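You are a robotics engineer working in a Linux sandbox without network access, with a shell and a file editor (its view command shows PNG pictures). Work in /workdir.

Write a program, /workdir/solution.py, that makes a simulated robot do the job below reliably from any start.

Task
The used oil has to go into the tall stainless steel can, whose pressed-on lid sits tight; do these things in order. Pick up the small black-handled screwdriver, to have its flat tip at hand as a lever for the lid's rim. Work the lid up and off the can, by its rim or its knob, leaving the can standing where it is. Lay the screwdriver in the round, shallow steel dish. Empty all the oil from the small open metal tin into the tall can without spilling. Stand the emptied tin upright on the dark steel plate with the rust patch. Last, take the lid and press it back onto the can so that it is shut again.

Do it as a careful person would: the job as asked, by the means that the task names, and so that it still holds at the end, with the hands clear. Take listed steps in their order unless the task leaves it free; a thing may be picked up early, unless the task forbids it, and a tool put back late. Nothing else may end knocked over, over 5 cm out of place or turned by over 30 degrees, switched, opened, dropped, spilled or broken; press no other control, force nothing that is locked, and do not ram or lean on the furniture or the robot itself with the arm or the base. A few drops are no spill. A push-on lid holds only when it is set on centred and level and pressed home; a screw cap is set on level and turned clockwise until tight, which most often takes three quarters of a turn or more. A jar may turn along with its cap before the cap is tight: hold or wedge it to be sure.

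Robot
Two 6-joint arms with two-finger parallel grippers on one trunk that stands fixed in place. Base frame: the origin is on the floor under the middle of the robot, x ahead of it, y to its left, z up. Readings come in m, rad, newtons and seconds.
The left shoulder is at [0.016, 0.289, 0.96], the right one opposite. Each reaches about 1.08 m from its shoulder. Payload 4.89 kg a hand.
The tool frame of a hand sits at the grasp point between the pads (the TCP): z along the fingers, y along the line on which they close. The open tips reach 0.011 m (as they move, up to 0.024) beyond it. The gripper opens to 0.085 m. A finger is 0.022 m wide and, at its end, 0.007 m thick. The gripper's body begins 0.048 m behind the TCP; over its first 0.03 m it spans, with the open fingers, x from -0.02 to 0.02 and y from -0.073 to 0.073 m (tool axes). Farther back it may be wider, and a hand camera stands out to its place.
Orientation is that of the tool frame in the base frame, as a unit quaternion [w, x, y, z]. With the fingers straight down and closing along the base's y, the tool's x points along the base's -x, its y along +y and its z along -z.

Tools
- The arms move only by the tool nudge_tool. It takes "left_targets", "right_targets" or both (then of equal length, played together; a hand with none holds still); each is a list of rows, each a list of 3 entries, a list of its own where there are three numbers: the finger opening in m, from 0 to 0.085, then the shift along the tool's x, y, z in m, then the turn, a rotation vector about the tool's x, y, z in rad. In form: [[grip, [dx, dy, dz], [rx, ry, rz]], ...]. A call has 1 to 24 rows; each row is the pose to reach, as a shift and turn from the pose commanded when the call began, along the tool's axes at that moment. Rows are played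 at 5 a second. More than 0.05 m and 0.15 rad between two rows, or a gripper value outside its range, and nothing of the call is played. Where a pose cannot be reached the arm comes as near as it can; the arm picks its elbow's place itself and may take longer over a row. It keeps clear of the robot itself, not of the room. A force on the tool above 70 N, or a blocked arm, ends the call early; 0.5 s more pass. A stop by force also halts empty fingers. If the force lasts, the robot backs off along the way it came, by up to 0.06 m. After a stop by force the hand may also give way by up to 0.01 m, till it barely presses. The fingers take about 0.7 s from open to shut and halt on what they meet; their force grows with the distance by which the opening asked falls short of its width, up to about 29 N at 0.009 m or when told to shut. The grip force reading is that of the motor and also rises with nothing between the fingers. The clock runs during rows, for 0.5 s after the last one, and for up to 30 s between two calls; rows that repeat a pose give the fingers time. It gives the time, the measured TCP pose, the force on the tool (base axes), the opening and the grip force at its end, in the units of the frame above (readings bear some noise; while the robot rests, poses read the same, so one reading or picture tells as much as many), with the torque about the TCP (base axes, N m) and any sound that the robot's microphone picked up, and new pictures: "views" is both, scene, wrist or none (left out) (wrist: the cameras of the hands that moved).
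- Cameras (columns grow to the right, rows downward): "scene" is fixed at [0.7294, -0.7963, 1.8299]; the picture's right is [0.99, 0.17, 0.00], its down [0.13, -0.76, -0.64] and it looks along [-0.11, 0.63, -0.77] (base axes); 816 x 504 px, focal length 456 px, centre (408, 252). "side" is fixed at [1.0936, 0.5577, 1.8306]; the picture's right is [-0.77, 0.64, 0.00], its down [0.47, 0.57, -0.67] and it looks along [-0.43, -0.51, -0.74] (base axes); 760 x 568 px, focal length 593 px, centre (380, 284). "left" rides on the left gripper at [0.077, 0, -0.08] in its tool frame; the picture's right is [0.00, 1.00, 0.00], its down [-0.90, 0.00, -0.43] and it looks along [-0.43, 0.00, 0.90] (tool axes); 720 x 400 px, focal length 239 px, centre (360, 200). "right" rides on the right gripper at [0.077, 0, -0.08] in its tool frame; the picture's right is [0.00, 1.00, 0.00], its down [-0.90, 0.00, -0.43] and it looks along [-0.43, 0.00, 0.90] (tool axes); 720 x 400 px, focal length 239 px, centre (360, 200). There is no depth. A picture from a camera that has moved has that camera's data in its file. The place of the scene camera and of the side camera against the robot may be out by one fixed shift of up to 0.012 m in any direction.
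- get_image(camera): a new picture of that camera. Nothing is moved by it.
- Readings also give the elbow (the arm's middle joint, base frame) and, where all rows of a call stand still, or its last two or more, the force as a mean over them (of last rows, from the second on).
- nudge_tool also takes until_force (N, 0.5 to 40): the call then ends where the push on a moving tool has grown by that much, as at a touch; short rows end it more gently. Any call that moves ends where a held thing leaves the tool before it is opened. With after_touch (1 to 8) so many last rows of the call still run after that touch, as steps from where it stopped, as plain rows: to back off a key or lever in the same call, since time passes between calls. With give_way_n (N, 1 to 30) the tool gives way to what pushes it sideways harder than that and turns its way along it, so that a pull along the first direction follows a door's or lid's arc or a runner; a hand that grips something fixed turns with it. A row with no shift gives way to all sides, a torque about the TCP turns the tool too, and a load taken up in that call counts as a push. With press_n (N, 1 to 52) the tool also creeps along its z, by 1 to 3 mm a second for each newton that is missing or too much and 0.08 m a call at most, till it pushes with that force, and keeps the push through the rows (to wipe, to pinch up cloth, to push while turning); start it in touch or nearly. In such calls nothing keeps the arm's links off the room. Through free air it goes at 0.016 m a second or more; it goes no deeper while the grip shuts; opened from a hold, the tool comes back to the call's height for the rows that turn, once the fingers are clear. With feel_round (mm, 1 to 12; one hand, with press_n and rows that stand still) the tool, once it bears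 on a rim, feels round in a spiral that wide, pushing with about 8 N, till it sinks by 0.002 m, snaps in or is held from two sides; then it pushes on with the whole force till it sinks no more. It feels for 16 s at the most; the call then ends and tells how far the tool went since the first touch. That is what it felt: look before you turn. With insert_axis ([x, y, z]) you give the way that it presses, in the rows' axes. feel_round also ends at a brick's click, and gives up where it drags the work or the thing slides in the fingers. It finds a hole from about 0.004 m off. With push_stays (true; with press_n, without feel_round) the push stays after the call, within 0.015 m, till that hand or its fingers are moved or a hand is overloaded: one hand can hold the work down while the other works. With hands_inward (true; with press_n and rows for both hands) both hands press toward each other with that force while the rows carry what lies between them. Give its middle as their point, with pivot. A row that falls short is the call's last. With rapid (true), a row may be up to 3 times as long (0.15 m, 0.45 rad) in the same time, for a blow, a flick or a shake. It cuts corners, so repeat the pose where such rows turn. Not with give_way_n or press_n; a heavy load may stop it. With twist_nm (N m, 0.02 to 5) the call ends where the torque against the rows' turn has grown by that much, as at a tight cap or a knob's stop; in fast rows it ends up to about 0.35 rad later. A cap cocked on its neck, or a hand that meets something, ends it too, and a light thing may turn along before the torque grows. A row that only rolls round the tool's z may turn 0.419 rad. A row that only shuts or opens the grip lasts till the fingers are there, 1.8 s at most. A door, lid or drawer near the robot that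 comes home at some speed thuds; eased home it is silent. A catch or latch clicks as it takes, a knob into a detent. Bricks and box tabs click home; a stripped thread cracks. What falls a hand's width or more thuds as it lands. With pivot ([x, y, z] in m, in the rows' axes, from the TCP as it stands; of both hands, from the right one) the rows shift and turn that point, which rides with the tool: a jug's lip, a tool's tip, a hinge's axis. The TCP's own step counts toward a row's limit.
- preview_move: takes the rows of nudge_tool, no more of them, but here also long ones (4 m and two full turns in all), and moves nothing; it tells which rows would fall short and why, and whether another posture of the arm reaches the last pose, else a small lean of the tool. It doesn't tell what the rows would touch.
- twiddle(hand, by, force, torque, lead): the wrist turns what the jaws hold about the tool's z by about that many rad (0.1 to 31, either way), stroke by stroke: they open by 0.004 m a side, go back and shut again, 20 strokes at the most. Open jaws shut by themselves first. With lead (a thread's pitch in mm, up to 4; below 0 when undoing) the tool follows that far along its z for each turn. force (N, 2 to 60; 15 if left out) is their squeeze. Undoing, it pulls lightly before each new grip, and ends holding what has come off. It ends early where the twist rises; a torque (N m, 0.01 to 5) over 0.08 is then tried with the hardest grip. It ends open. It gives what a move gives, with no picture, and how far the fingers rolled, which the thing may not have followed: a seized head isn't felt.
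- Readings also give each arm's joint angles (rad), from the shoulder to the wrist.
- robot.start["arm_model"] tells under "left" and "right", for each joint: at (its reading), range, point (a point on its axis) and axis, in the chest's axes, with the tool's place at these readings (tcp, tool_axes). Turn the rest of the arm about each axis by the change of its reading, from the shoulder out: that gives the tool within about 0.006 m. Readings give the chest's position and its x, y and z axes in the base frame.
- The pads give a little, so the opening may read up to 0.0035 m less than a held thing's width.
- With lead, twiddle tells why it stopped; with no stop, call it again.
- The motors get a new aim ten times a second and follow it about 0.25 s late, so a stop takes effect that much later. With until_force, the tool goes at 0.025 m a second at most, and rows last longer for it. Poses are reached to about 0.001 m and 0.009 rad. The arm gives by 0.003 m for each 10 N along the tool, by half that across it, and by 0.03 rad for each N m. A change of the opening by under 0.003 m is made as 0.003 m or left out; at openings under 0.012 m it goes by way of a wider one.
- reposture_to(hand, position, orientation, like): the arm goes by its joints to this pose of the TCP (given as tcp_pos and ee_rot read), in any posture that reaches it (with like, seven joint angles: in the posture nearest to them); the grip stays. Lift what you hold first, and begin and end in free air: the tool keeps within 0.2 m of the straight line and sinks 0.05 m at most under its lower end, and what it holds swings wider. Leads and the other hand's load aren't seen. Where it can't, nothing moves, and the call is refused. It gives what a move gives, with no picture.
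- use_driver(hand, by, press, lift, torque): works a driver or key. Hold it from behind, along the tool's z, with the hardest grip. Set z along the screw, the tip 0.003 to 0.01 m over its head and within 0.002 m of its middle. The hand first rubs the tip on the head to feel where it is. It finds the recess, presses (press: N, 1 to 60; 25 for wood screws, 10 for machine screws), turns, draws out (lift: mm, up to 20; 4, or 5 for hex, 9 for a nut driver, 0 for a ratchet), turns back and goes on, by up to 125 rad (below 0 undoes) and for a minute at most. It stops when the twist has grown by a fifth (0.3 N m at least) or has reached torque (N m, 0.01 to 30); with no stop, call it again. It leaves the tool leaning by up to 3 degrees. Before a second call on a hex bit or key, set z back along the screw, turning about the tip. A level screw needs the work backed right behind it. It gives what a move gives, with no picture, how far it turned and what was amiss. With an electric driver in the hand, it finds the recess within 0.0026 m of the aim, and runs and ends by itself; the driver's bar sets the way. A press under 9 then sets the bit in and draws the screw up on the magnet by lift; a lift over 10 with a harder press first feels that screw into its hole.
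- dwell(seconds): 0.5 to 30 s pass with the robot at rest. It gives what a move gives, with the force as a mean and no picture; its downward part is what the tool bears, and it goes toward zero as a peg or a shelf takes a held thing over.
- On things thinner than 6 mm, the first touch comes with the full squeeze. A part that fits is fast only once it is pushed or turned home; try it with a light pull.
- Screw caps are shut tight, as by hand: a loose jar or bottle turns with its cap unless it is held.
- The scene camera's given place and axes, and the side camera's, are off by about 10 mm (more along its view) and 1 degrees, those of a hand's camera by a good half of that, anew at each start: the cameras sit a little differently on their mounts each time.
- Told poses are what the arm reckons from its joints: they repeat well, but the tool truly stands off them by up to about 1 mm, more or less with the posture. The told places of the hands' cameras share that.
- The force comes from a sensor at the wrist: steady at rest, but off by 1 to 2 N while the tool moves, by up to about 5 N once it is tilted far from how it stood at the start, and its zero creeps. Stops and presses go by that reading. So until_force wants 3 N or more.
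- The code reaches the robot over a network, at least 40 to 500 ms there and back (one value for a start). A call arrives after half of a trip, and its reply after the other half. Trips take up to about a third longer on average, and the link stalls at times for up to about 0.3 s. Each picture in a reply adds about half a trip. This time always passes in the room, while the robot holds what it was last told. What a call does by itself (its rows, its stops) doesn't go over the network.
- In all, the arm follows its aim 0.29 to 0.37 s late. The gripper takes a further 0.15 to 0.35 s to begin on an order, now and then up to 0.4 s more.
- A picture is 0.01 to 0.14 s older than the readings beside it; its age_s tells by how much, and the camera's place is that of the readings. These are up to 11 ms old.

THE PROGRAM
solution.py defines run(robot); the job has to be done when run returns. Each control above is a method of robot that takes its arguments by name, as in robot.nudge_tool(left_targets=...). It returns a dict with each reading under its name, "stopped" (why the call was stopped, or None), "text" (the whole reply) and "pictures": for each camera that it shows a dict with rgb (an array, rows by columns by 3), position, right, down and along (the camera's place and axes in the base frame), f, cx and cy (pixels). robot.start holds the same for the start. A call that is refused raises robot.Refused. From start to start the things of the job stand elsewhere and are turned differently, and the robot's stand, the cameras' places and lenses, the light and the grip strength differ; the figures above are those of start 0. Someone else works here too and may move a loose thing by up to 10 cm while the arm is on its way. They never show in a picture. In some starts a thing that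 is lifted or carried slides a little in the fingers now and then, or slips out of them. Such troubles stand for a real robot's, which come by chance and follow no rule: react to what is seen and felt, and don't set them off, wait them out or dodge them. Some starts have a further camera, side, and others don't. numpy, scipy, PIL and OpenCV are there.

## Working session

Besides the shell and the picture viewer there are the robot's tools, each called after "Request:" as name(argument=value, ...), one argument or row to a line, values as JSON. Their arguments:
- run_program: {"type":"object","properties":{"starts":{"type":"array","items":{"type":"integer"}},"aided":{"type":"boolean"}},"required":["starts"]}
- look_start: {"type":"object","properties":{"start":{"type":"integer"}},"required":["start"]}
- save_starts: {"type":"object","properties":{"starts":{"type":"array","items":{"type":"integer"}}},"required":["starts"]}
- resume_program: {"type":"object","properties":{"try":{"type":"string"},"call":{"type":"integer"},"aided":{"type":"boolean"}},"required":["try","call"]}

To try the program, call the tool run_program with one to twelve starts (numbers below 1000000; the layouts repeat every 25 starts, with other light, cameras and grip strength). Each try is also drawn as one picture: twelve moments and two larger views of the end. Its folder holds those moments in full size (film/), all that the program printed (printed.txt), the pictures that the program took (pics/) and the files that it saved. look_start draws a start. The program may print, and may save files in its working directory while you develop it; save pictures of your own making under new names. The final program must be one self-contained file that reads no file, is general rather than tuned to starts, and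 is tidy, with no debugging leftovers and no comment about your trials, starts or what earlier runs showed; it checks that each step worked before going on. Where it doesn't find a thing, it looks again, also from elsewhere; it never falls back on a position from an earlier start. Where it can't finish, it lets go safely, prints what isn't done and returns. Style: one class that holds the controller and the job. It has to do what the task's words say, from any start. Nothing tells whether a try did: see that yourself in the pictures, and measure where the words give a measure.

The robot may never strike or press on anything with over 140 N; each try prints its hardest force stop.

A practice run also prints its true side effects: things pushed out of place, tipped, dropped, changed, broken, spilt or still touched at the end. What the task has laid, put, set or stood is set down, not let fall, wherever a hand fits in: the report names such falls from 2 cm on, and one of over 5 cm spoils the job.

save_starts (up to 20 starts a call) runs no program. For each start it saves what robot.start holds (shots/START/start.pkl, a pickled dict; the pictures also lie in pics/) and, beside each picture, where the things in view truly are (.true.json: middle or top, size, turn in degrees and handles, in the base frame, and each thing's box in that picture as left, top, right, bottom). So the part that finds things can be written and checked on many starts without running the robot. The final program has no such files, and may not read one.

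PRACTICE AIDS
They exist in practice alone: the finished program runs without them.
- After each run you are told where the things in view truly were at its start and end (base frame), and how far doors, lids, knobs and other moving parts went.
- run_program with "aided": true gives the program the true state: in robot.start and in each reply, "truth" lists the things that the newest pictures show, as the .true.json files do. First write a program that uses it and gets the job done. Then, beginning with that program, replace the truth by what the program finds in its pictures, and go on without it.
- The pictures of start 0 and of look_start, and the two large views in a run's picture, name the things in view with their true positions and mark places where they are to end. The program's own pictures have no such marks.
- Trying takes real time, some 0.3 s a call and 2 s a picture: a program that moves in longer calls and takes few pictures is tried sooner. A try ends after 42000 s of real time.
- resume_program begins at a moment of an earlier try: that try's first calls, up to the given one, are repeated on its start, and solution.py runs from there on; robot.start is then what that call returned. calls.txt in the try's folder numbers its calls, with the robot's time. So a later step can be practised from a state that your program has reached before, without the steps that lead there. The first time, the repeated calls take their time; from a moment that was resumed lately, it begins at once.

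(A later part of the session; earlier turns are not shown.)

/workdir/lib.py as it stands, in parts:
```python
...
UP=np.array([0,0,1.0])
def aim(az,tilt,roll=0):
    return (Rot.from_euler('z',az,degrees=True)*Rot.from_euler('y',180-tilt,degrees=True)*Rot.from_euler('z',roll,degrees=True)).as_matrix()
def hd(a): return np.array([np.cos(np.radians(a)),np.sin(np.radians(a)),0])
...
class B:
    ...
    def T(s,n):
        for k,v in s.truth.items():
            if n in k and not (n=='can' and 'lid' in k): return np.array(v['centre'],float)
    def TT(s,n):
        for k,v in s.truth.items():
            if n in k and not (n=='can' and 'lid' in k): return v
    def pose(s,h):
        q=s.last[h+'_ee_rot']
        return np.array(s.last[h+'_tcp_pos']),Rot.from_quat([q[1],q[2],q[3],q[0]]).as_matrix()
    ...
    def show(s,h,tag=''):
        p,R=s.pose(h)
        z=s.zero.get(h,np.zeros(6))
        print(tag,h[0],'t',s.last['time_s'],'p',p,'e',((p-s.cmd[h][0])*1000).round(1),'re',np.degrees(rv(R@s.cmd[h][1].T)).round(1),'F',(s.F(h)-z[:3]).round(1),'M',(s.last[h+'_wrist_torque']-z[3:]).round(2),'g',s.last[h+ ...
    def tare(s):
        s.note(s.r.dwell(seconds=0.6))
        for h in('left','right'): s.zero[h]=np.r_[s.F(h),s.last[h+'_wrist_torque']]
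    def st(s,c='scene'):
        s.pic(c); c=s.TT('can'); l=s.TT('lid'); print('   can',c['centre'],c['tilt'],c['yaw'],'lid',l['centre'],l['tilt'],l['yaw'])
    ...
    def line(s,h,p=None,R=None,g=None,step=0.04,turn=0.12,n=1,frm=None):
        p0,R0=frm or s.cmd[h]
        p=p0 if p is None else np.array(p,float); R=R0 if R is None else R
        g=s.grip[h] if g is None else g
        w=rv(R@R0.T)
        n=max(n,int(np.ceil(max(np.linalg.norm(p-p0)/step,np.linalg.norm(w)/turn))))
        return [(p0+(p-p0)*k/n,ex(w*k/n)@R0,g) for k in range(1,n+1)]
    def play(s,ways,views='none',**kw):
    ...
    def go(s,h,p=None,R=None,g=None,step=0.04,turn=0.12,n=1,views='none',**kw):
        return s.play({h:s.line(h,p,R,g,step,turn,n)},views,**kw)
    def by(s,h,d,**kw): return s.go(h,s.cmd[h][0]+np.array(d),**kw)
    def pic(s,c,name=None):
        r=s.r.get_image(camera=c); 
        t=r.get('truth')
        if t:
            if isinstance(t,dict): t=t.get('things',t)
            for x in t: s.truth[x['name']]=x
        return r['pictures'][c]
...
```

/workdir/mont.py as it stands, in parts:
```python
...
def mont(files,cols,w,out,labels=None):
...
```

```bash
cd /workdir && ls && cat lib.py && cat e7.py && cat last.sh && cat mont.py
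```

```text
e1.py
e2.py
e3.py
e4.py
e5.py
e6.py
e7.py
kin.py
last.sh
lib.py
mont.py
pics
runs
shots
solution.py
start0
tab.py
v
import numpy as np, cv2, pickle
from scipy.spatial.transform import Rotation as Rot
np.set_printoptions(precision=4,suppress=True,linewidth=200)
UP=np.array([0,0,1.0])
def aim(az,tilt,roll=0):
    return (Rot.from_euler('z',az,degrees=True)*Rot.from_euler('y',180-tilt,degrees=True)*Rot.from_euler('z',roll,degrees=True)).as_matrix()
def hd(a): return np.array([np.cos(np.radians(a)),np.sin(np.radians(a)),0])
def rv(R): return Rot.from_matrix(R).as_rotvec()
def ex(v): return Rot.from_rotvec(v).as_matrix()
class B:
    def __init__(s,robot):
        s.r=robot; s.last=robot.start; s.cmd={}; s.grip={}; s.truth={}; s.n=0; s.zero={}
        s.note(robot.start)
        for h in('left','right'):
            s.cmd[h]=s.pose(h); s.grip[h]=0.085
    def note(s,r):
        s.last=r
        t=r.get('truth')
        if t:
            if isinstance(t,dict): t=t.get('things',t)
            for x in t: s.truth[x['name']]=x
        return r
    def T(s,n):
        for k,v in s.truth.items():
            if n in k and not (n=='can' and 'lid' in k): return np.array(v['centre'],float)
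    def TT(s,n):
        for k,v in s.truth.items():
            if n in k and not (n=='can' and 'lid' in k): return v
    def pose(s,h):
        q=s.last[h+'_ee_rot']
        return np.array(s.last[h+'_tcp_pos']),Rot.from_quat([q[1],q[2],q[3],q[0]]).as_matrix()
    def F(s,h): return np.array(s.last[h+'_ft_force'])
    def show(s,h,tag=''):
        p,R=s.pose(h)
        z=s.zero.get(h,np.zeros(6))
        print(tag,h[0],'t',s.last['time_s'],'p',p,'e',((p-s.cmd[h][0])*1000).round(1),'re',np.degrees(rv(R@s.cmd[h][1].T)).round(1),'F',(s.F(h)-z[:3]).round(1),'M',(s.last[h+'_wrist_torque']-z[3:]).round(2),'g',s.last[h+'_finger_gap'],s.last[h+'_grip_force'],(s.last['stopped'] or '')[:70],*[l for l in s.last['text'].split('\n') if not l.startswith(('left','right','chest','time','stopped'))])
    def tare(s):
        s.note(s.r.dwell(seconds=0.6))
        for h in('left','right'): s.zero[h]=np.r_[s.F(h),s.last[h+'_wrist_torque']]
    def st(s,c='scene'):
        s.pic(c); c=s.TT('can'); l=s.TT('lid'); print('   can',c['centre'],c['tilt'],c['yaw'],'lid',l['centre'],l['tilt'],l['yaw'])
    def rows(s,h,way):
        p0,R0=s.cmd[h]
        return [[float(g),(R0.T@(p-p0)).tolist(),rv(R0.T@R).tolist()] for p,R,g in way]
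    def line(s,h,p=None,R=None,g=None,step=0.04,turn=0.12,n=1,frm=None):
        p0,R0=frm or s.cmd[h]
        p=p0 if p is None else np.array(p,float); R=R0 if R is None else R
        g=s.grip[h] if g is None else g
        w=rv(R@R0.T)
        n=max(n,int(np.ceil(max(np.linalg.norm(p-p0)/step,np.linalg.norm(w)/turn))))
        return [(p0+(p-p0)*k/n,ex(w*k/n)@R0,g) for k in range(1,n+1)]
    def play(s,ways,views='none',**kw):
        n=max(len(w) for w in ways.values())
        ways={h:w+[w[-1]]*(n-len(w)) for h,w in ways.items()}
        for i in range(0,n,24):
            a={h+'_targets':s.rows(h,w[i:i+24]) for h,w in ways.items()}
            if views!='none' and i+24>=n: a['views']=views
            r=s.note(s.r.nudge_tool(**a,**kw))
            for h,w in ways.items():
                e=w[i:i+24][-1]; s.grip[h]=e[2]
                s.cmd[h]=s.pose(h) if (r['stopped'] or 'press_n' in kw or 'give_way_n' in kw) else (e[0],e[1])
            if r['stopped']: break
        return r
    def go(s,h,p=None,R=None,g=None,step=0.04,turn=0.12,n=1,views='none',**kw):
        return s.play({h:s.line(h,p,R,g,step,turn,n)},views,**kw)
    def by(s,h,d,**kw): return s.go(h,s.cmd[h][0]+np.array(d),**kw)
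    def pic(s,c,name=None):
        r=s.r.get_image(camera=c); 
        t=r.get('truth')
        if t:
            if isinstance(t,dict): t=t.get('things',t)
            for x in t: s.truth[x['name']]=x
        return r['pictures'][c]
def heard(b):
    return [l for l in b.last['text'].split('\n') if l.startswith('heard')]
def frame(x,z):
    z=z/np.linalg.norm(z); x=x-z*(x@z); x/=np.linalg.norm(x)
    return np.column_stack([x,np.cross(z,x),z])
def wrap(a): return (a+180)%360-180
def pick(b):
    sd=b.TT('screwdriver'); c=np.array(sd['centre']); yaw=sd['yaw']
    s=hd(yaw); g=c-s*0.008; g[2]=0.9045
    roll=wrap(180-yaw)
    way=[]
    p0=b.cmd['right'][0]
    n=22
    for k in range(1,n+1): way.append((p0+(g+UP*0.25-p0)*k/n,aim(0,0,roll*k/n),0.035))
    b.play({'right':way})
    b.go('right',g+UP*0.01); b.go('right',g,n=3,views='wrist'); b.show('right')
    b.go('right',g=0.0,n=3); b.show('right')
    b.by('right',[0,0,0.25],views='wrist')
    return roll
def lever_R(delta,beta,gamma=20):
    u=hd(90+delta); t=hd(delta); be=np.radians(beta); ga=np.radians(gamma)
    s=np.cos(be)*u-np.sin(be)*UP; n=np.sin(be)*u+np.cos(be)*UP
    return frame(s,np.cos(ga)*t-np.sin(ga)*n)
TIP=np.array([0.0485,0,0.018])
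def run(robot):
    b=B(robot)
    can=b.T('can'); can[2]=0
    roll=pick(b)
    delta=30; u=hd(90+delta)
    p0=b.cmd['right'][0]
    b.play({'right':[(p0,aim(0,0,roll+(90-delta-roll)*k/20),0.0) for k in range(1,21)]})
    RL=aim(delta-90,62,0)
    pl=can+UP*1.027+u*(0.0402+0.015)
    R=lever_R(delta,-5,25)
    tip=can+UP*1.034-u*0.0585
    b.play({'right':b.line('right',tip-u*0.04-R@TIP+UP*0.05,R),'left':b.line('left',pl+u*0.05+UP*0.12,RL)})
    b.play({'right':b.line('right',tip-u*0.01-R@TIP),'left':b.line('left',pl+u*0.02)})
    b.go('left',pl+u*0.002,n=3)
    b.tare()
    b.pic('right'); b.pic('side'); b.st()
    b.by('right',u*0.03,step=0.004,until_force=4); b.show('right'); b.show('left')
    for i in range(2):
        b.play({'right':b.line('right',b.cmd['right'][0]+u*0.002,n=2),'left':b.line('left',b.cmd['left'][0]-u*0.002-UP*0.001,n=2)}); b.show('right'); b.show('left')
    b.pic('right'); b.st()
    for i in range(12):
        b.by('right',[0,0,0.0015],n=3); b.show('right',i); b.show('left')
        p,R=b.pose('right'); print('      tip',p+R@TIP, np.linalg.norm((p+R@TIP-can)[:2]))
        if i%3==2: b.pic('right'); b.st()
        if heard(b): break
    b.pic('right'); b.st()
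#!/bin/bash
date; for D in $(ls -d runs/* | tail -${1:-1}); do echo "== $D"; cat $D/printed.txt; done
import sys,cv2,numpy as np
def mont(files,cols,w,out,labels=None):
    ims=[]
    for i,f in enumerate(files):
        im=cv2.imread(f) if isinstance(f,str) else f
        s=w/im.shape[1]
        im=cv2.resize(im,(w,int(im.shape[0]*s)),interpolation=cv2.INTER_AREA if s<1 else cv2.INTER_CUBIC)
        if labels: cv2.putText(im,str(labels[i]),(4,14),0,0.5,(0,255,255),1)
        ims.append(im)
    h=max(i.shape[0] for i in ims)
    rows=(len(ims)+cols-1)//cols
    M=np.zeros((rows*h,cols*w,3),np.uint8)
    for k,im in enumerate(ims):
        r,c=divmod(k,cols); M[r*h:r*h+im.shape[0],c*w:c*w+w]=im
    cv2.imwrite(out,M)
if __name__=='__main__':
    mont(sys.argv[4:],int(sys.argv[2]),int(sys.argv[3]),sys.argv[1],[f.split('/')[-1][:-4] for f in sys.argv[4:]])
```

```bash
cd /workdir && ls runs runs/012_start25 runs/012_start25/pics && cat runs/012_start25/printed.txt && cat kin.py && cat tab.py
```

```text
runs:
003_start0
004_start0
005_start0
006_start0
007_start0
008_start0
009_start0
010_start0
010_start11
010_start25
010_start7
011_start11
011_start25
011_start7
012_start25

runs/012_start25:
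calls.txt
film
film.png
pics
printed.txt
solution.py

runs/012_start25/pics:
000_left.json
000_left.png
000_right.json
000_right.png
000_scene.json
000_scene.png
000_side.json
000_side.png
004_right.json
004_right.png
007_right.json
007_right.png
015_right.json
015_right.png
016_side.json
016_side.png
017_scene.json
017_scene.png
021_right.json
021_right.png
023_scene.json
023_scene.png
027_right.json
027_right.png
029_scene.json
029_scene.png
033_right.json
033_right.png
035_scene.json
035_scene.png
039_right.json
039_right.png
040_scene.json
040_scene.png
044_right.json
044_right.png
045_scene.json
045_scene.png
046_right.json
046_right.png
047_scene.json
047_scene.png
 r t 9.1 p [ 0.6971 -0.1089  0.9044] e [-0.2  0.  -0.1] re [-0.1  0.2  0.2] F [0.  0.2 0.4] M [-0.04  0.   -0.01] g 0.0355 0.0 
 r t 11.2 p [ 0.6975 -0.1091  0.9048] e [ 0.2 -0.2  0.3] re [-0.1  0.1  0.2] F [0.9 0.1 2.9] M [-0.03 -0.05 -0.01] g 0.0128 22.0 
   can [0.851, 0.011, 0.971] 0 83.0 lid [0.851, 0.011, 1.064] 0 83.0
 r t 30.1 p [ 0.8871 -0.0842  1.0362] e [0. 0. 0.] re [0. 0. 0.] F [ 0.7 -1.3 -0.9] M [ 0.05 -0.07  0.01] g 0.0128 21.9 stopped in row 7 (right hand): the force on the tool changed by as muc
 l t 30.1 p [0.8223 0.0617 1.027 ] e [-0.1  1.2  0. ] re [-0.2  0.2  0.2] F [-1.   2.2  0.1] M [ 0.03  0.01 -0.08] g 0.0851 0.2 stopped in row 7 (right hand): the force on the tool changed by as muc
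 r t 31.4 p [ 0.887  -0.085   1.0369] e [ 0.9 -2.5  0.7] re [-0.  -0.  -0.1] F [ 1.1 -4.  -0.8] M [ 0.02 -0.12 -0.07] g 0.0128 21.5 
 l t 31.4 p [0.8226 0.0606 1.0267] e [-0.8  1.8  0.7] re [-0.2  0.1  0.3] F [-2.9  4.2  1.5] M [-0.01  0.01 -0.05] g 0.0858 0.4 
 r t 32.7 p [ 0.8868 -0.0851  1.037 ] e [ 1.7 -4.4  0.8] re [-0.2  0.  -0.3] F [ 3.8 -8.  -0.7] M [ 0.01 -0.12 -0.14] g 0.0128 21.9 
 l t 32.7 p [0.8229 0.0605 1.0266] e [-1.5  3.4  1.6] re [-0.4  0.1  0.1] F [-5.5  8.4  3.6] M [-0.06  0.01 -0.08] g 0.0858 0.5 
   can [0.849, 0.016, 0.971] 0 84.0 lid [0.849, 0.016, 1.064] 0 84.0
0 r t 34.9 p [ 0.8868 -0.0851  1.0372] e [ 1.7 -4.4 -0.5] re [-0.2 -0.  -0.5] F [ 4.1 -7.5 -2.2] M [-0.06 -0.15 -0.15] g 0.0128 21.2 
 l t 34.9 p [0.8229 0.0604 1.0266] e [-1.5  3.3  1.6] re [-0.4  0.1  0.1] F [-5.3  8.2  3.4] M [-0.1   0.01 -0.1 ] g 0.0858 0.4 
      tip [ 0.877  -0.0344  1.0336] 0.05233801484633865
1 r t 36.5 p [ 0.8869 -0.0857  1.0375] e [ 1.8 -5.  -1.7] re [-0.3  0.  -0.4] F [ 4.2 -7.5 -3.5] M [-0.15 -0.15 -0.17] g 0.0128 21.7 
 l t 36.5 p [0.823  0.0602 1.0266] e [-1.4  3.1  1.6] re [-0.4 -0.   0.3] F [-5.1  7.8  3.8] M [-0.05  0.01 -0.06] g 0.0858 0.3 
      tip [ 0.877  -0.0351  1.0338] 0.052887303058431215
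2 r t 38.0 p [ 0.8873 -0.0852  1.0387] e [ 2.2 -4.5 -2. ] re [-0.7 -0.  -0.5] F [ 4.2 -8.3 -4.9] M [-0.19 -0.2  -0.2 ] g 0.0128 21.4 
 l t 38.0 p [0.823  0.0604 1.0266] e [-1.4  3.3  1.6] re [-0.4 -0.   0.3] F [-5.6  8.4  4. ] M [-0.07 -0.01  0.02] g 0.0858 0.4 
      tip [ 0.8775 -0.0346  1.0347] 0.05270526477116906
   can [0.85, 0.016, 0.971] 0 84.0 lid [0.849, 0.016, 1.064] 0 84.0
3 r t 40.5 p [ 0.8871 -0.0852  1.04  ] e [ 2.  -4.5 -2.2] re [-0.5  0.  -0.6] F [ 5.1 -7.7 -4.5] M [-0.2  -0.14 -0.22] g 0.0128 22.1 
 l t 40.5 p [0.8231 0.0603 1.0266] e [-1.3  3.2  1.6] re [-0.4 -0.   0.3] F [-5.3  8.2  3.6] M [-0.07 -0.04 -0.05] g 0.0858 0.3 
      tip [ 0.8773 -0.0345  1.0362] 0.05260516265287048
4 r t 42.0 p [ 0.8872 -0.0852  1.0414] e [ 2.1 -4.5 -2.3] re [-0.5  0.  -0.6] F [ 4.2 -7.1 -4.8] M [-0.2  -0.18 -0.24] g 0.0128 21.5 
 l t 42.0 p [0.8231 0.0604 1.0266] e [-1.3  3.3  1.6] re [-0.4 -0.   0.3] F [-5.   7.8  3.5] M [-0.07 -0.03  0.03] g 0.0858 0.2 
      tip [ 0.8774 -0.0345  1.0376] 0.052655276058621366
5 r t 43.6 p [ 0.8874 -0.0853  1.044 ] e [ 2.3 -4.6 -1.2] re [-0.5  0.  -0.4] F [ 3.9 -7.4 -4. ] M [-0.19 -0.1  -0.17] g 0.0128 22.1 
 l t 43.6 p [0.8233 0.0602 1.0267] e [-1.1  3.1  1.7] re [-0.4 -0.   0.3] F [-4.2  7.9  3.7] M [-0.07  0.   -0.05] g 0.0858 0.2 
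      tip [ 0.8775 -0.0347  1.0401] 0.05280856739122507
   can [0.85, 0.016, 0.971] 0 84.0 lid [0.85, 0.016, 1.064] 0 84.0
6 r t 45.8 p [ 0.887  -0.0852  1.0449] e [ 1.9 -4.5 -1.8] re [-0.5  0.  -0.6] F [ 4.7 -8.  -3.7] M [-0.19 -0.07 -0.2 ] g 0.0128 21.4 
 l t 45.8 p [0.8232 0.0604 1.0267] e [-1.2  3.3  1.7] re [-0.3  0.1  0.2] F [-4.9  8.2  3.5] M [-0.07 -0.03 -0.06] g 0.0858 1.1 
      tip [ 0.8772 -0.0345  1.0411] 0.052555191738402916
7 r t 47.4 p [ 0.8876 -0.0849  1.0461] e [ 2.5 -4.2 -2.1] re [-0.5  0.  -0.4] F [ 3.6 -6.7 -4.2] M [-0.26 -0.08 -0.24] g 0.0128 22.4 
 l t 47.4 p [0.8234 0.0604 1.0267] e [-1.   3.3  1.7] re [-0.4  0.   0.3] F [-4.2  7.7  3.4] M [-0.06 -0.05  0.03] g 0.0858 0.6 
      tip [ 0.8777 -0.0343  1.0422] 0.052564340926393914
8 r t 48.9 p [ 0.8875 -0.0849  1.0483] e [ 2.4 -4.2 -1.4] re [-0.5  0.1 -0.4] F [ 3.6 -7.2 -4.5] M [-0.2  -0.12 -0.16] g 0.0128 21.6 
 l t 48.9 p [0.8234 0.0604 1.0268] e [-1.   3.3  1.8] re [-0.4  0.   0.3] F [-4.3  7.9  4.2] M [-0.05 -0.07  0.07] g 0.0858 0.1 
      tip [ 0.8776 -0.0343  1.0444] 0.052491479206686495
   can [0.851, 0.015, 0.973] 2 84.0 lid [0.849, 0.017, 1.066] 2 84.0
9 r t 51.2 p [ 0.8878 -0.0847  1.0501] e [ 2.7 -4.  -1.1] re [-0.5  0.1 -0.4] F [ 3.2 -7.  -5.1] M [-0.14 -0.19 -0.15] g 0.0128 21.8 
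 l t 51.2 p [0.8235 0.0604 1.0268] e [-0.9  3.3  1.8] re [-0.4  0.   0.3] F [-4.1  8.1  4. ] M [-0.06 -0.06  0.07] g 0.0858 0.1 
      tip [ 0.8779 -0.0341  1.0462] 0.05247196136303153
10 r t 52.7 p [ 0.8876 -0.0844  1.0514] e [ 2.5 -3.7 -1.3] re [-0.5  0.1 -0.4] F [ 3.2 -6.4 -4.7] M [-0.22 -0.15 -0.23] g 0.0128 21.5 
 l t 52.7 p [0.8235 0.0604 1.0268] e [-0.9  3.3  1.8] re [-0.4  0.   0.3] F [-4.   8.2  3.6] M [-0.08 -0.08  0.07] g 0.0858 0.5 
      tip [ 0.8777 -0.0338  1.0475] 0.052111873273023336
11 r t 54.3 p [ 0.8873 -0.0847  1.0536] e [ 2.2 -4.  -0.6] re [-0.5 -0.1 -0.3] F [ 3.9 -6.3 -4.3] M [-0.14 -0.13 -0.15] g 0.0128 21.9 
 l t 54.3 p [0.8234 0.0601 1.0267] e [-1.   3.   1.7] re [-0.4 -0.   0.2] F [-3.7  7.5  3.8] M [-0.03  0.   -0.06] g 0.0858 0.1 
      tip [ 0.8773 -0.0341  1.0497] 0.05220772200393028
   can [0.852, 0.012, 0.975] 4 84.0 lid [0.848, 0.018, 1.068] 4 84.0
   can [0.852, 0.012, 0.975] 4 84.0 lid [0.848, 0.018, 1.068] 4 84.0
import numpy as np, pickle
from scipy.spatial.transform import Rotation as Rot
from scipy.optimize import least_squares
D=pickle.load(open('/workdir/shots/0/start.pkl','rb'))
AM=D['arm_model']; CH=np.array([0,0,0.96])
J=[0,1,3,4,5,6]
def fk(h,q,pts=False):
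    m=AM[h]; R=np.eye(3); t=np.zeros(3); P=[]
    for k,j in enumerate(J):
        a=np.array(m['axis'][j]); a/=np.linalg.norm(a); p=np.array(m['point'][j])
        P.append(R@p+t+CH)
        Rj=Rot.from_rotvec(a*(q[k]-m['at'][j])).as_matrix()
        t=t+R@(p-Rj@p); R=R@Rj
    pos=R@np.array(m['tcp'])+t+CH; Rt=R@np.array(m['tool_axes']).T
    return (pos,Rt,np.array(P)) if pts else (pos,Rt)
def q0(h): return np.array(AM[h]['at'])[J]
def ik(h,p,R,q=None):
    rg=np.array(AM[h]['range'])[J]
    q=q0(h) if q is None else q
    def f(q):
        a,b=fk(h,q); return np.r_[a-p,0.2*Rot.from_matrix(b@R.T).as_rotvec()]
    r=least_squares(f,np.clip(q,rg[:,0]+1e-3,rg[:,1]-1e-3),bounds=(rg[:,0],rg[:,1]))
    return r.x,np.linalg.norm(r.fun)
def aim(az,tilt,roll=0):
    "fingers lean by tilt from straight down toward azimuth az; camera on the robot's side/below at roll 0"
    return (Rot.from_euler('z',az,degrees=True)*Rot.from_euler('y',180-tilt,degrees=True)*Rot.from_euler('z',roll,degrees=True)).as_matrix()
if __name__=='__main__':
    np.set_printoptions(precision=3,suppress=True)
    print(aim(0,0),aim(0,45))
    for h in('left','right'):
        print(h,fk(h,q0(h),True))
        for j,r in enumerate(AM[h]['range']): print(j,r)
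import json,pickle,glob,sys
import numpy as np
for s in range(40):
    d=pickle.load(open(f'shots/{s}/start.pkl','rb'))
    th={}
    for f in glob.glob(f'shots/{s}/pics/*.true.json'):
        for t in json.load(open(f))['things']: th[t['name']]=t
    print(s,list(d['pictures']),d['left_tcp_pos'],d['right_tcp_pos'],d['chest position'],d['pictures']['scene']['position'],d['pictures']['scene']['f'],d['pictures']['left']['f'],d['pictures']['left']['rgb'].shape)
    for n,t in sorted(th.items()): print('    ',n,t['centre'],t['size'],t['yaw'],t['foot_top_z'],t.get('handles',''))
```

```bash
cd /workdir && python -c "
from mont import mont
import cv2
fs=['runs/012_start25/pics/%s.png'%n for n in ['015_right','021_right','033_right','044_right']]
ims=[cv2.imread(f)[::-1,::-1].copy() for f in fs]
mont(ims,2,720,'v/a.png',fs)
"
```

```text
(no output)
```

View /workdir/v/a.png

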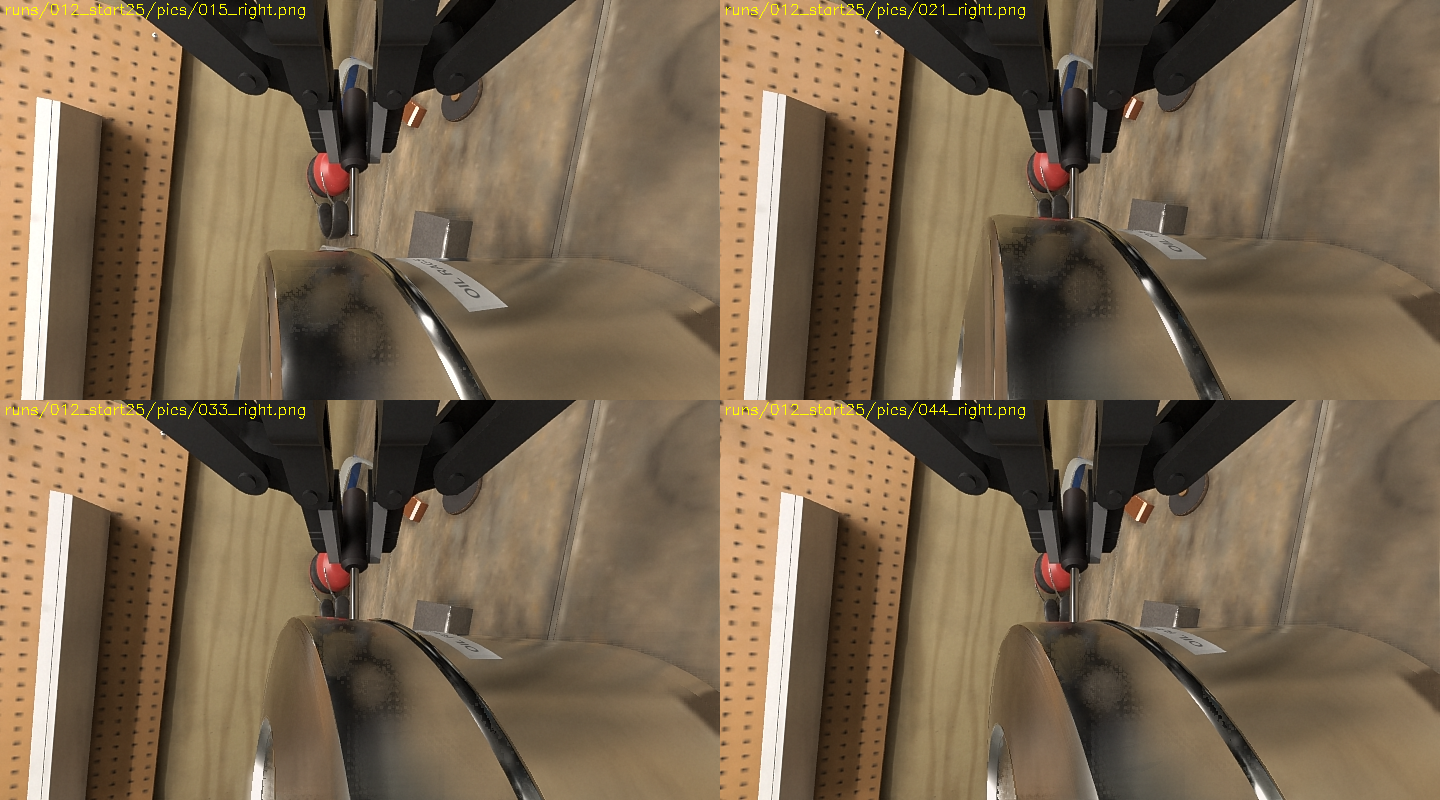

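View /workdir/runs/012_start25/film.png

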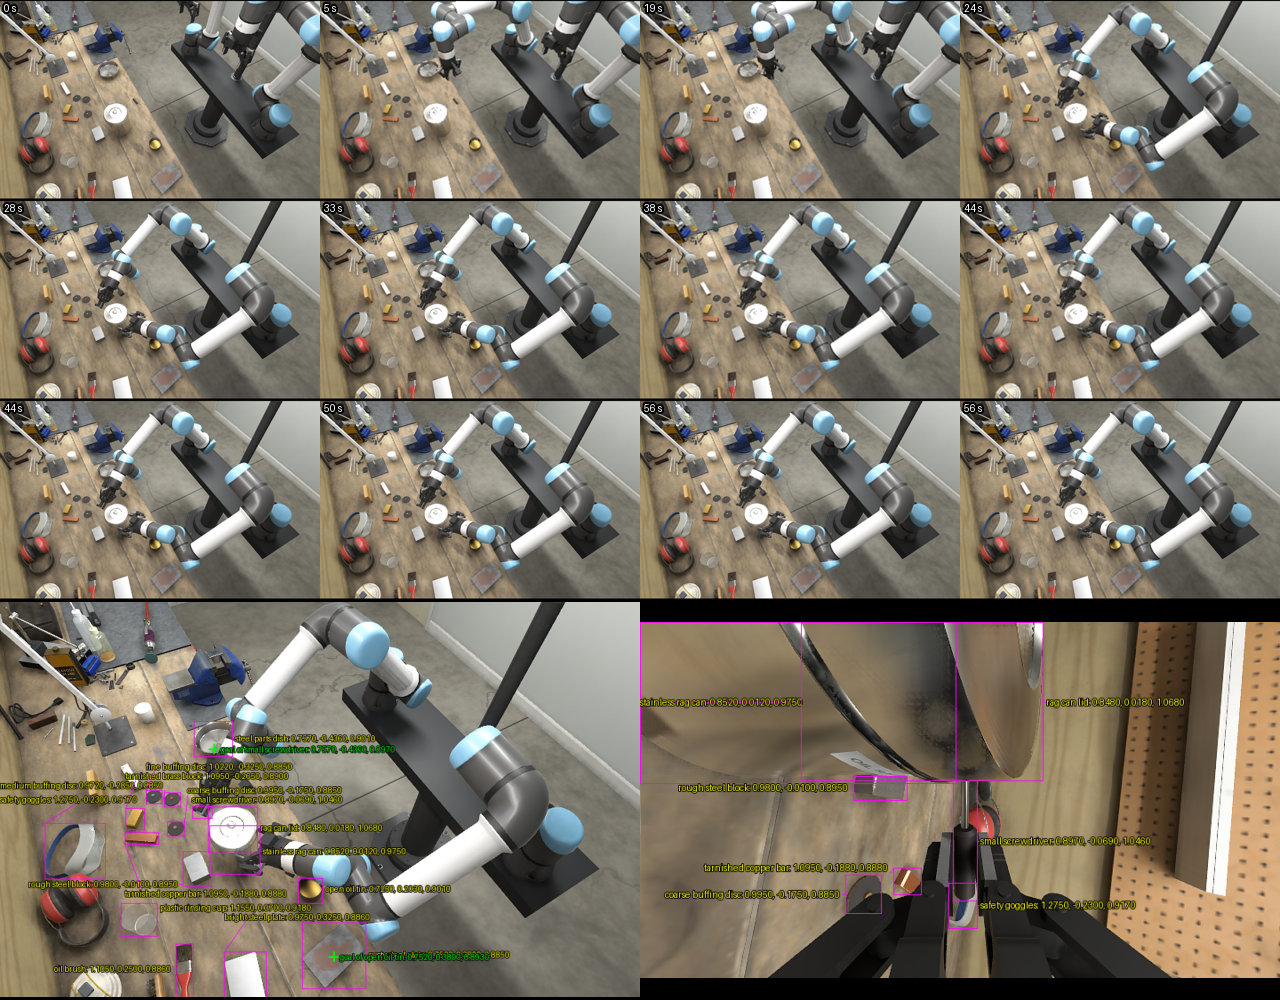

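```bash
cd /workdir && cat > e8.py <<'EOF'
def heard(b):
    return [l for l in b.last['text'].split('\n') if l.startswith('heard')]
def frame(x,z):
    z=z/np.linalg.norm(z); x=x-z*(x@z); x/=np.linalg.norm(x)
    return np.column_stack([x,np.cross(z,x),z])
def wrap(a): return (a+180)%360-180
def pick(b):
    sd=b.TT('screwdriver'); c=np.array(sd['centre']); yaw=sd['yaw']
    s=hd(yaw); g=c-s*0.008; g[2]=0.905
    roll=wrap(-yaw)
    way=[]
    p0=b.cmd['right'][0]
    n=22
    for k in range(1,n+1): way.append((p0+(g+UP*0.25-p0)*k/n,aim(0,0,roll*k/n),0.035))
    b.play({'right':way})
    b.go('right',g+UP*0.01); b.go('right',g,n=3); b.show('right')
    b.go('right',g=0.0,n=3); b.show('right')
    b.by('right',[0,0,0.25],views='wrist')
    return roll
def lever_R(delta,beta,gamma=20):
    u=hd(90+delta); t=hd(delta); be=np.radians(beta); ga=np.radians(gamma)
    s=np.cos(be)*u-np.sin(be)*UP; n=np.sin(be)*u+np.cos(be)*UP
    return frame(-s,np.cos(ga)*t-np.sin(ga)*n)
TIP=np.array([-0.0485,0,0.0185])
def run(robot):
    b=B(robot)
    can=b.T('can'); can[2]=0
    roll=pick(b)
    delta=30; u=hd(90+delta)
    p0=b.cmd['right'][0]
    b.play({'right':[(p0,aim(0,0,roll+(-90-delta-roll)*k/24),0.0) for k in range(1,25)]})
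    RL=aim(delta-90,62,0)
    pl=can+UP*1.027+u*0.050
    R=lever_R(delta,-5,25)
    tip=can+UP*1.036-u*0.0585
    b.play({'right':b.line('right',tip-u*0.04-R@TIP+UP*0.05,R),'left':b.line('left',pl+u*0.05+UP*0.12,RL)})
    b.play({'right':b.line('right',tip-u*0.01-R@TIP),'left':b.line('left',pl+u*0.02)})
    b.go('left',pl+u*0.001,n=3)
    b.tare()
    b.pic('right'); b.st()
    b.by('right',u*0.03,step=0.004,until_force=4); b.show('right'); b.show('left')
    b.by('right',[0,0,0.0055],n=3); b.show('right'); b.show('left'); b.pic('right')
    for i in range(3):
        b.play({'right':b.line('right',b.cmd['right'][0]+u*0.002,n=2),'left':b.line('left',b.cmd['left'][0]-u*0.002-UP*0.001,n=2)}); b.show('right'); b.show('left')
    b.pic('right'); b.st()
    p,R=b.cmd['right']; tip=p+R@TIP
    for i,beta in enumerate(range(0,41,5)):
        R=lever_R(delta,beta,25)
        b.go('right',tip-R@TIP,R,n=3); b.show('right',beta); hh=heard(b); b.show('left')
        p,R=b.pose('right'); print('      tip',p+R@TIP, np.linalg.norm((p+R@TIP-can)[:2]))
        if i%2==1: b.pic('right'); b.st()
        if hh: break
    b.pic('right'); b.st()
EOF
cat lib.py e8.py > solution.py
```

```text
(no output)
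```

Request:
run_program(
  starts=[25],
  aided=true,
)

```text
start 25: the program ran to its end; ended at 41 s after 26 calls; force stops 0; side effects: rag can is still touched; small driver is still touched; picture: runs/013_start25/film.png
truly, at the start (base frame, m): small screwdriver middle [0.696, -0.101, 0.886], turned 99.0 degrees; stainless rag can middle [0.851, 0.011, 0.971], turned 83.0 degrees; steel parts dish middle [0.757, -0.436, 0.901], turned -166.0 degrees; open oil tin middle [0.725, 0.203, 0.901], turned -106.0 degrees; rusty steel plate middle [0.752, 0.38, 0.885], turned 12.0 degrees; rag can lid middle [0.851, 0.011, 1.064], turned 83.0 degrees
truly, at the end (base frame, m): small screwdriver middle [0.9, -0.075, 1.044], turned 119.0 degrees; stainless rag can middle [0.853, 0.01, 0.971], turned 83.0 degrees; steel parts dish middle [0.757, -0.436, 0.901], turned -166.0 degrees; open oil tin middle [0.725, 0.203, 0.901], turned -106.0 degrees; rusty steel plate middle [0.752, 0.38, 0.885], turned 12.0 degrees; rag can lid middle [0.853, 0.011, 1.064], turned 83.0 degrees; rough steel block middle [0.98, -0.01, 0.895], turned -90.0 degrees; coarse buffing disc middle [0.995, -0.175, 0.885], turned -90.0 degrees; medium buffing disc middle [0.972, -0.285, 0.885], turned -90.0 degrees; tarnished copper bar middle [1.095, -0.188, 0.888], turned -33.0 degrees; tarnished brass block middle [1.095, -0.265, 0.89], turned -128.0 degrees; fine buffing disc middle [1.022, -0.325, 0.885], turned -90.0 degrees; bright steel plate middle [0.975, 0.325, 0.886], turned -101.0 degrees; plastic rinsing cup middle [1.155, 0.07, 0.918], turned -90.0 degrees; oil brush middle [1.105, 0.25, 0.886], turned -107.0 degrees; safety goggles middle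 [1.275, -0.23, 0.917], turned -114.0 degrees
 0.0 
 r t 10.9 p [ 0.6971 -0.1087  0.905 ] e [-0.2  0.2  0. ] re [-0.3  0.2  0.1] F [1.  0.3 1.6] M [-0.04  0.07 -0.02] g 0.0128 21.5 
   can [0.852, 0.01, 0.971] 0 83.0 lid [0.852, 0.01, 1.064] 0 83.0
 r t 30.0 p [ 0.889  -0.0899  1.0385] e [0. 0. 0.] re [0. 0. 0.] F [-0.8 -0.2 -0.5] M [ 0.04 -0.13 -0.04] g 0.0128 21.9 stopped in row 6 (right hand): the force on the tool changed by as muc
 l t 30.0 p [0.8249 0.0562 1.0271] e [-0.6  1.   0.1] re [ 0.1 -0.   0.2] F [ 0.6  0.7 -0.1] M [0.04 0.01 0.03] g 0.0851 0.3 stopped in row 6 (right hand): the force on the tool changed by as muc
 r t 31.5 p [ 0.8897 -0.0897  1.0444] e [0.7 0.2 0.4] re [-0.1 -0.1  0.4] F [-1.2  0.1 -1. ] M [ 0.04 -0.17 -0.12] g 0.0128 21.8 
 l t 31.5 p [0.8249 0.056  1.0271] e [-0.6  0.8  0.1] re [0.2 0.  0.3] F [0.9 0.4 0. ] M [0.05 0.01 0.06] g 0.0851 0.3 
 r t 33.3 p [ 0.8893 -0.0901  1.0444] e [ 1.3 -1.9  0.4] re [-0.  -0.1  0.1] F [ 1.3 -4.9 -0.2] M [-0.02 -0.14 -0.22] g 0.0128 21.7 
 l t 33.3 p [0.8252 0.0558 1.0268] e [-1.3  2.4  0.8] re [ 0.1 -0.1  0.2] F [-2.3  3.9  0.8] M [ 0.    0.03 -0.03] g 0.0858 0.7 
 r t 34.6 p [ 0.8893 -0.0904  1.0446] e [ 2.3 -4.   0.6] re [-0.1 -0.  -0.1] F [ 3.2 -8.2 -0.5] M [ 0.   -0.19 -0.24] g 0.0128 21.2 
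 l t 34.6 p [0.8255 0.0556 1.0267] e [-2.   3.9  1.7] re [-0.  -0.1  0.1] F [-5.1  7.8  2.3] M [-0.02  0.06 -0.07] g 0.0858 0.0 
 r t 36.0 p [ 0.8892 -0.0907  1.0447] e [ 3.2 -6.   0.7] re [-0.3 -0.1 -0.5] F [  6.9 -12.3  -0.5] M [-0.03 -0.2  -0.38] g 0.0128 21.5 
 l t 36.0 p [0.826  0.0553 1.0267] e [-2.5  5.3  2.7] re [-0.2 -0.2  0. ] F [-8.9 12.3  3.4] M [-0.1   0.06 -0.17] g 0.0861 0.3 
   can [0.853, 0.011, 0.971] 0 83.0 lid [0.853, 0.011, 1.064] 0 83.0
0 r t 38.2 p [ 0.8897 -0.0901  1.0488] e [ 3.7 -5.9  0.6] re [-0.4  0.3 -0.7] F [  6.3 -13.   -1.7] M [-0.07 -0.22 -0.33] g 0.0128 21.4 
 l t 38.2 p [0.8265 0.055  1.0266] e [-2.   5.   2.6] re [-0.1 -0.2  0.2] F [-7.5 11.2  3.5] M [-0.09  0.04 -0.01] g 0.0861 0.6 
      tip [ 0.8805 -0.0397  1.0407] 0.05863372902901625
5 r t 39.7 p [ 0.8893 -0.0898  1.0528] e [ 3.7 -6.3  0.4] re [-0.3 -0.  -0.7] F [  7.8 -13.5  -0.6] M [-0.15 -0.11 -0.33] g 0.0128 22.1  heard: pop
 l t 39.7 p [0.8265 0.055  1.0266] e [-2.   5.   2.6] re [-0.1 -0.2  0.2] F [-7.8 11.3  3.7] M [-0.05  0.02  0.  ] g 0.0861 0.0  heard: pop
      tip [ 0.8806 -0.0401  1.0406] 0.05907210514112122
   can [0.853, 0.01, 0.971] 0 83.0 lid [0.853, 0.011, 1.064] 0 83.0
   can [0.853, 0.01, 0.971] 0 83.0 lid [0.853, 0.011, 1.064] 0 83.0
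```

```bash
cd /workdir && ls runs/013_start25/pics && python -c "
from mont import mont
import cv2,glob
fs=sorted(glob.glob('runs/013_start25/pics/*_right.png'))[1:]
ims=[cv2.imread(f) for f in fs]
mont(ims,2,720,'v/a.png',fs)
"
```

```text
000_left.json
000_left.png
000_right.json
000_right.png
000_scene.json
000_scene.png
000_side.json
000_side.png
007_right.json
007_right.png
015_right.json
015_right.png
016_scene.json
016_scene.png
019_right.json
019_right.png
024_right.json
024_right.png
025_scene.json
025_scene.png
028_right.json
028_right.png
029_scene.json
029_scene.png
030_right.json
030_right.png
031_scene.json
031_scene.png
```

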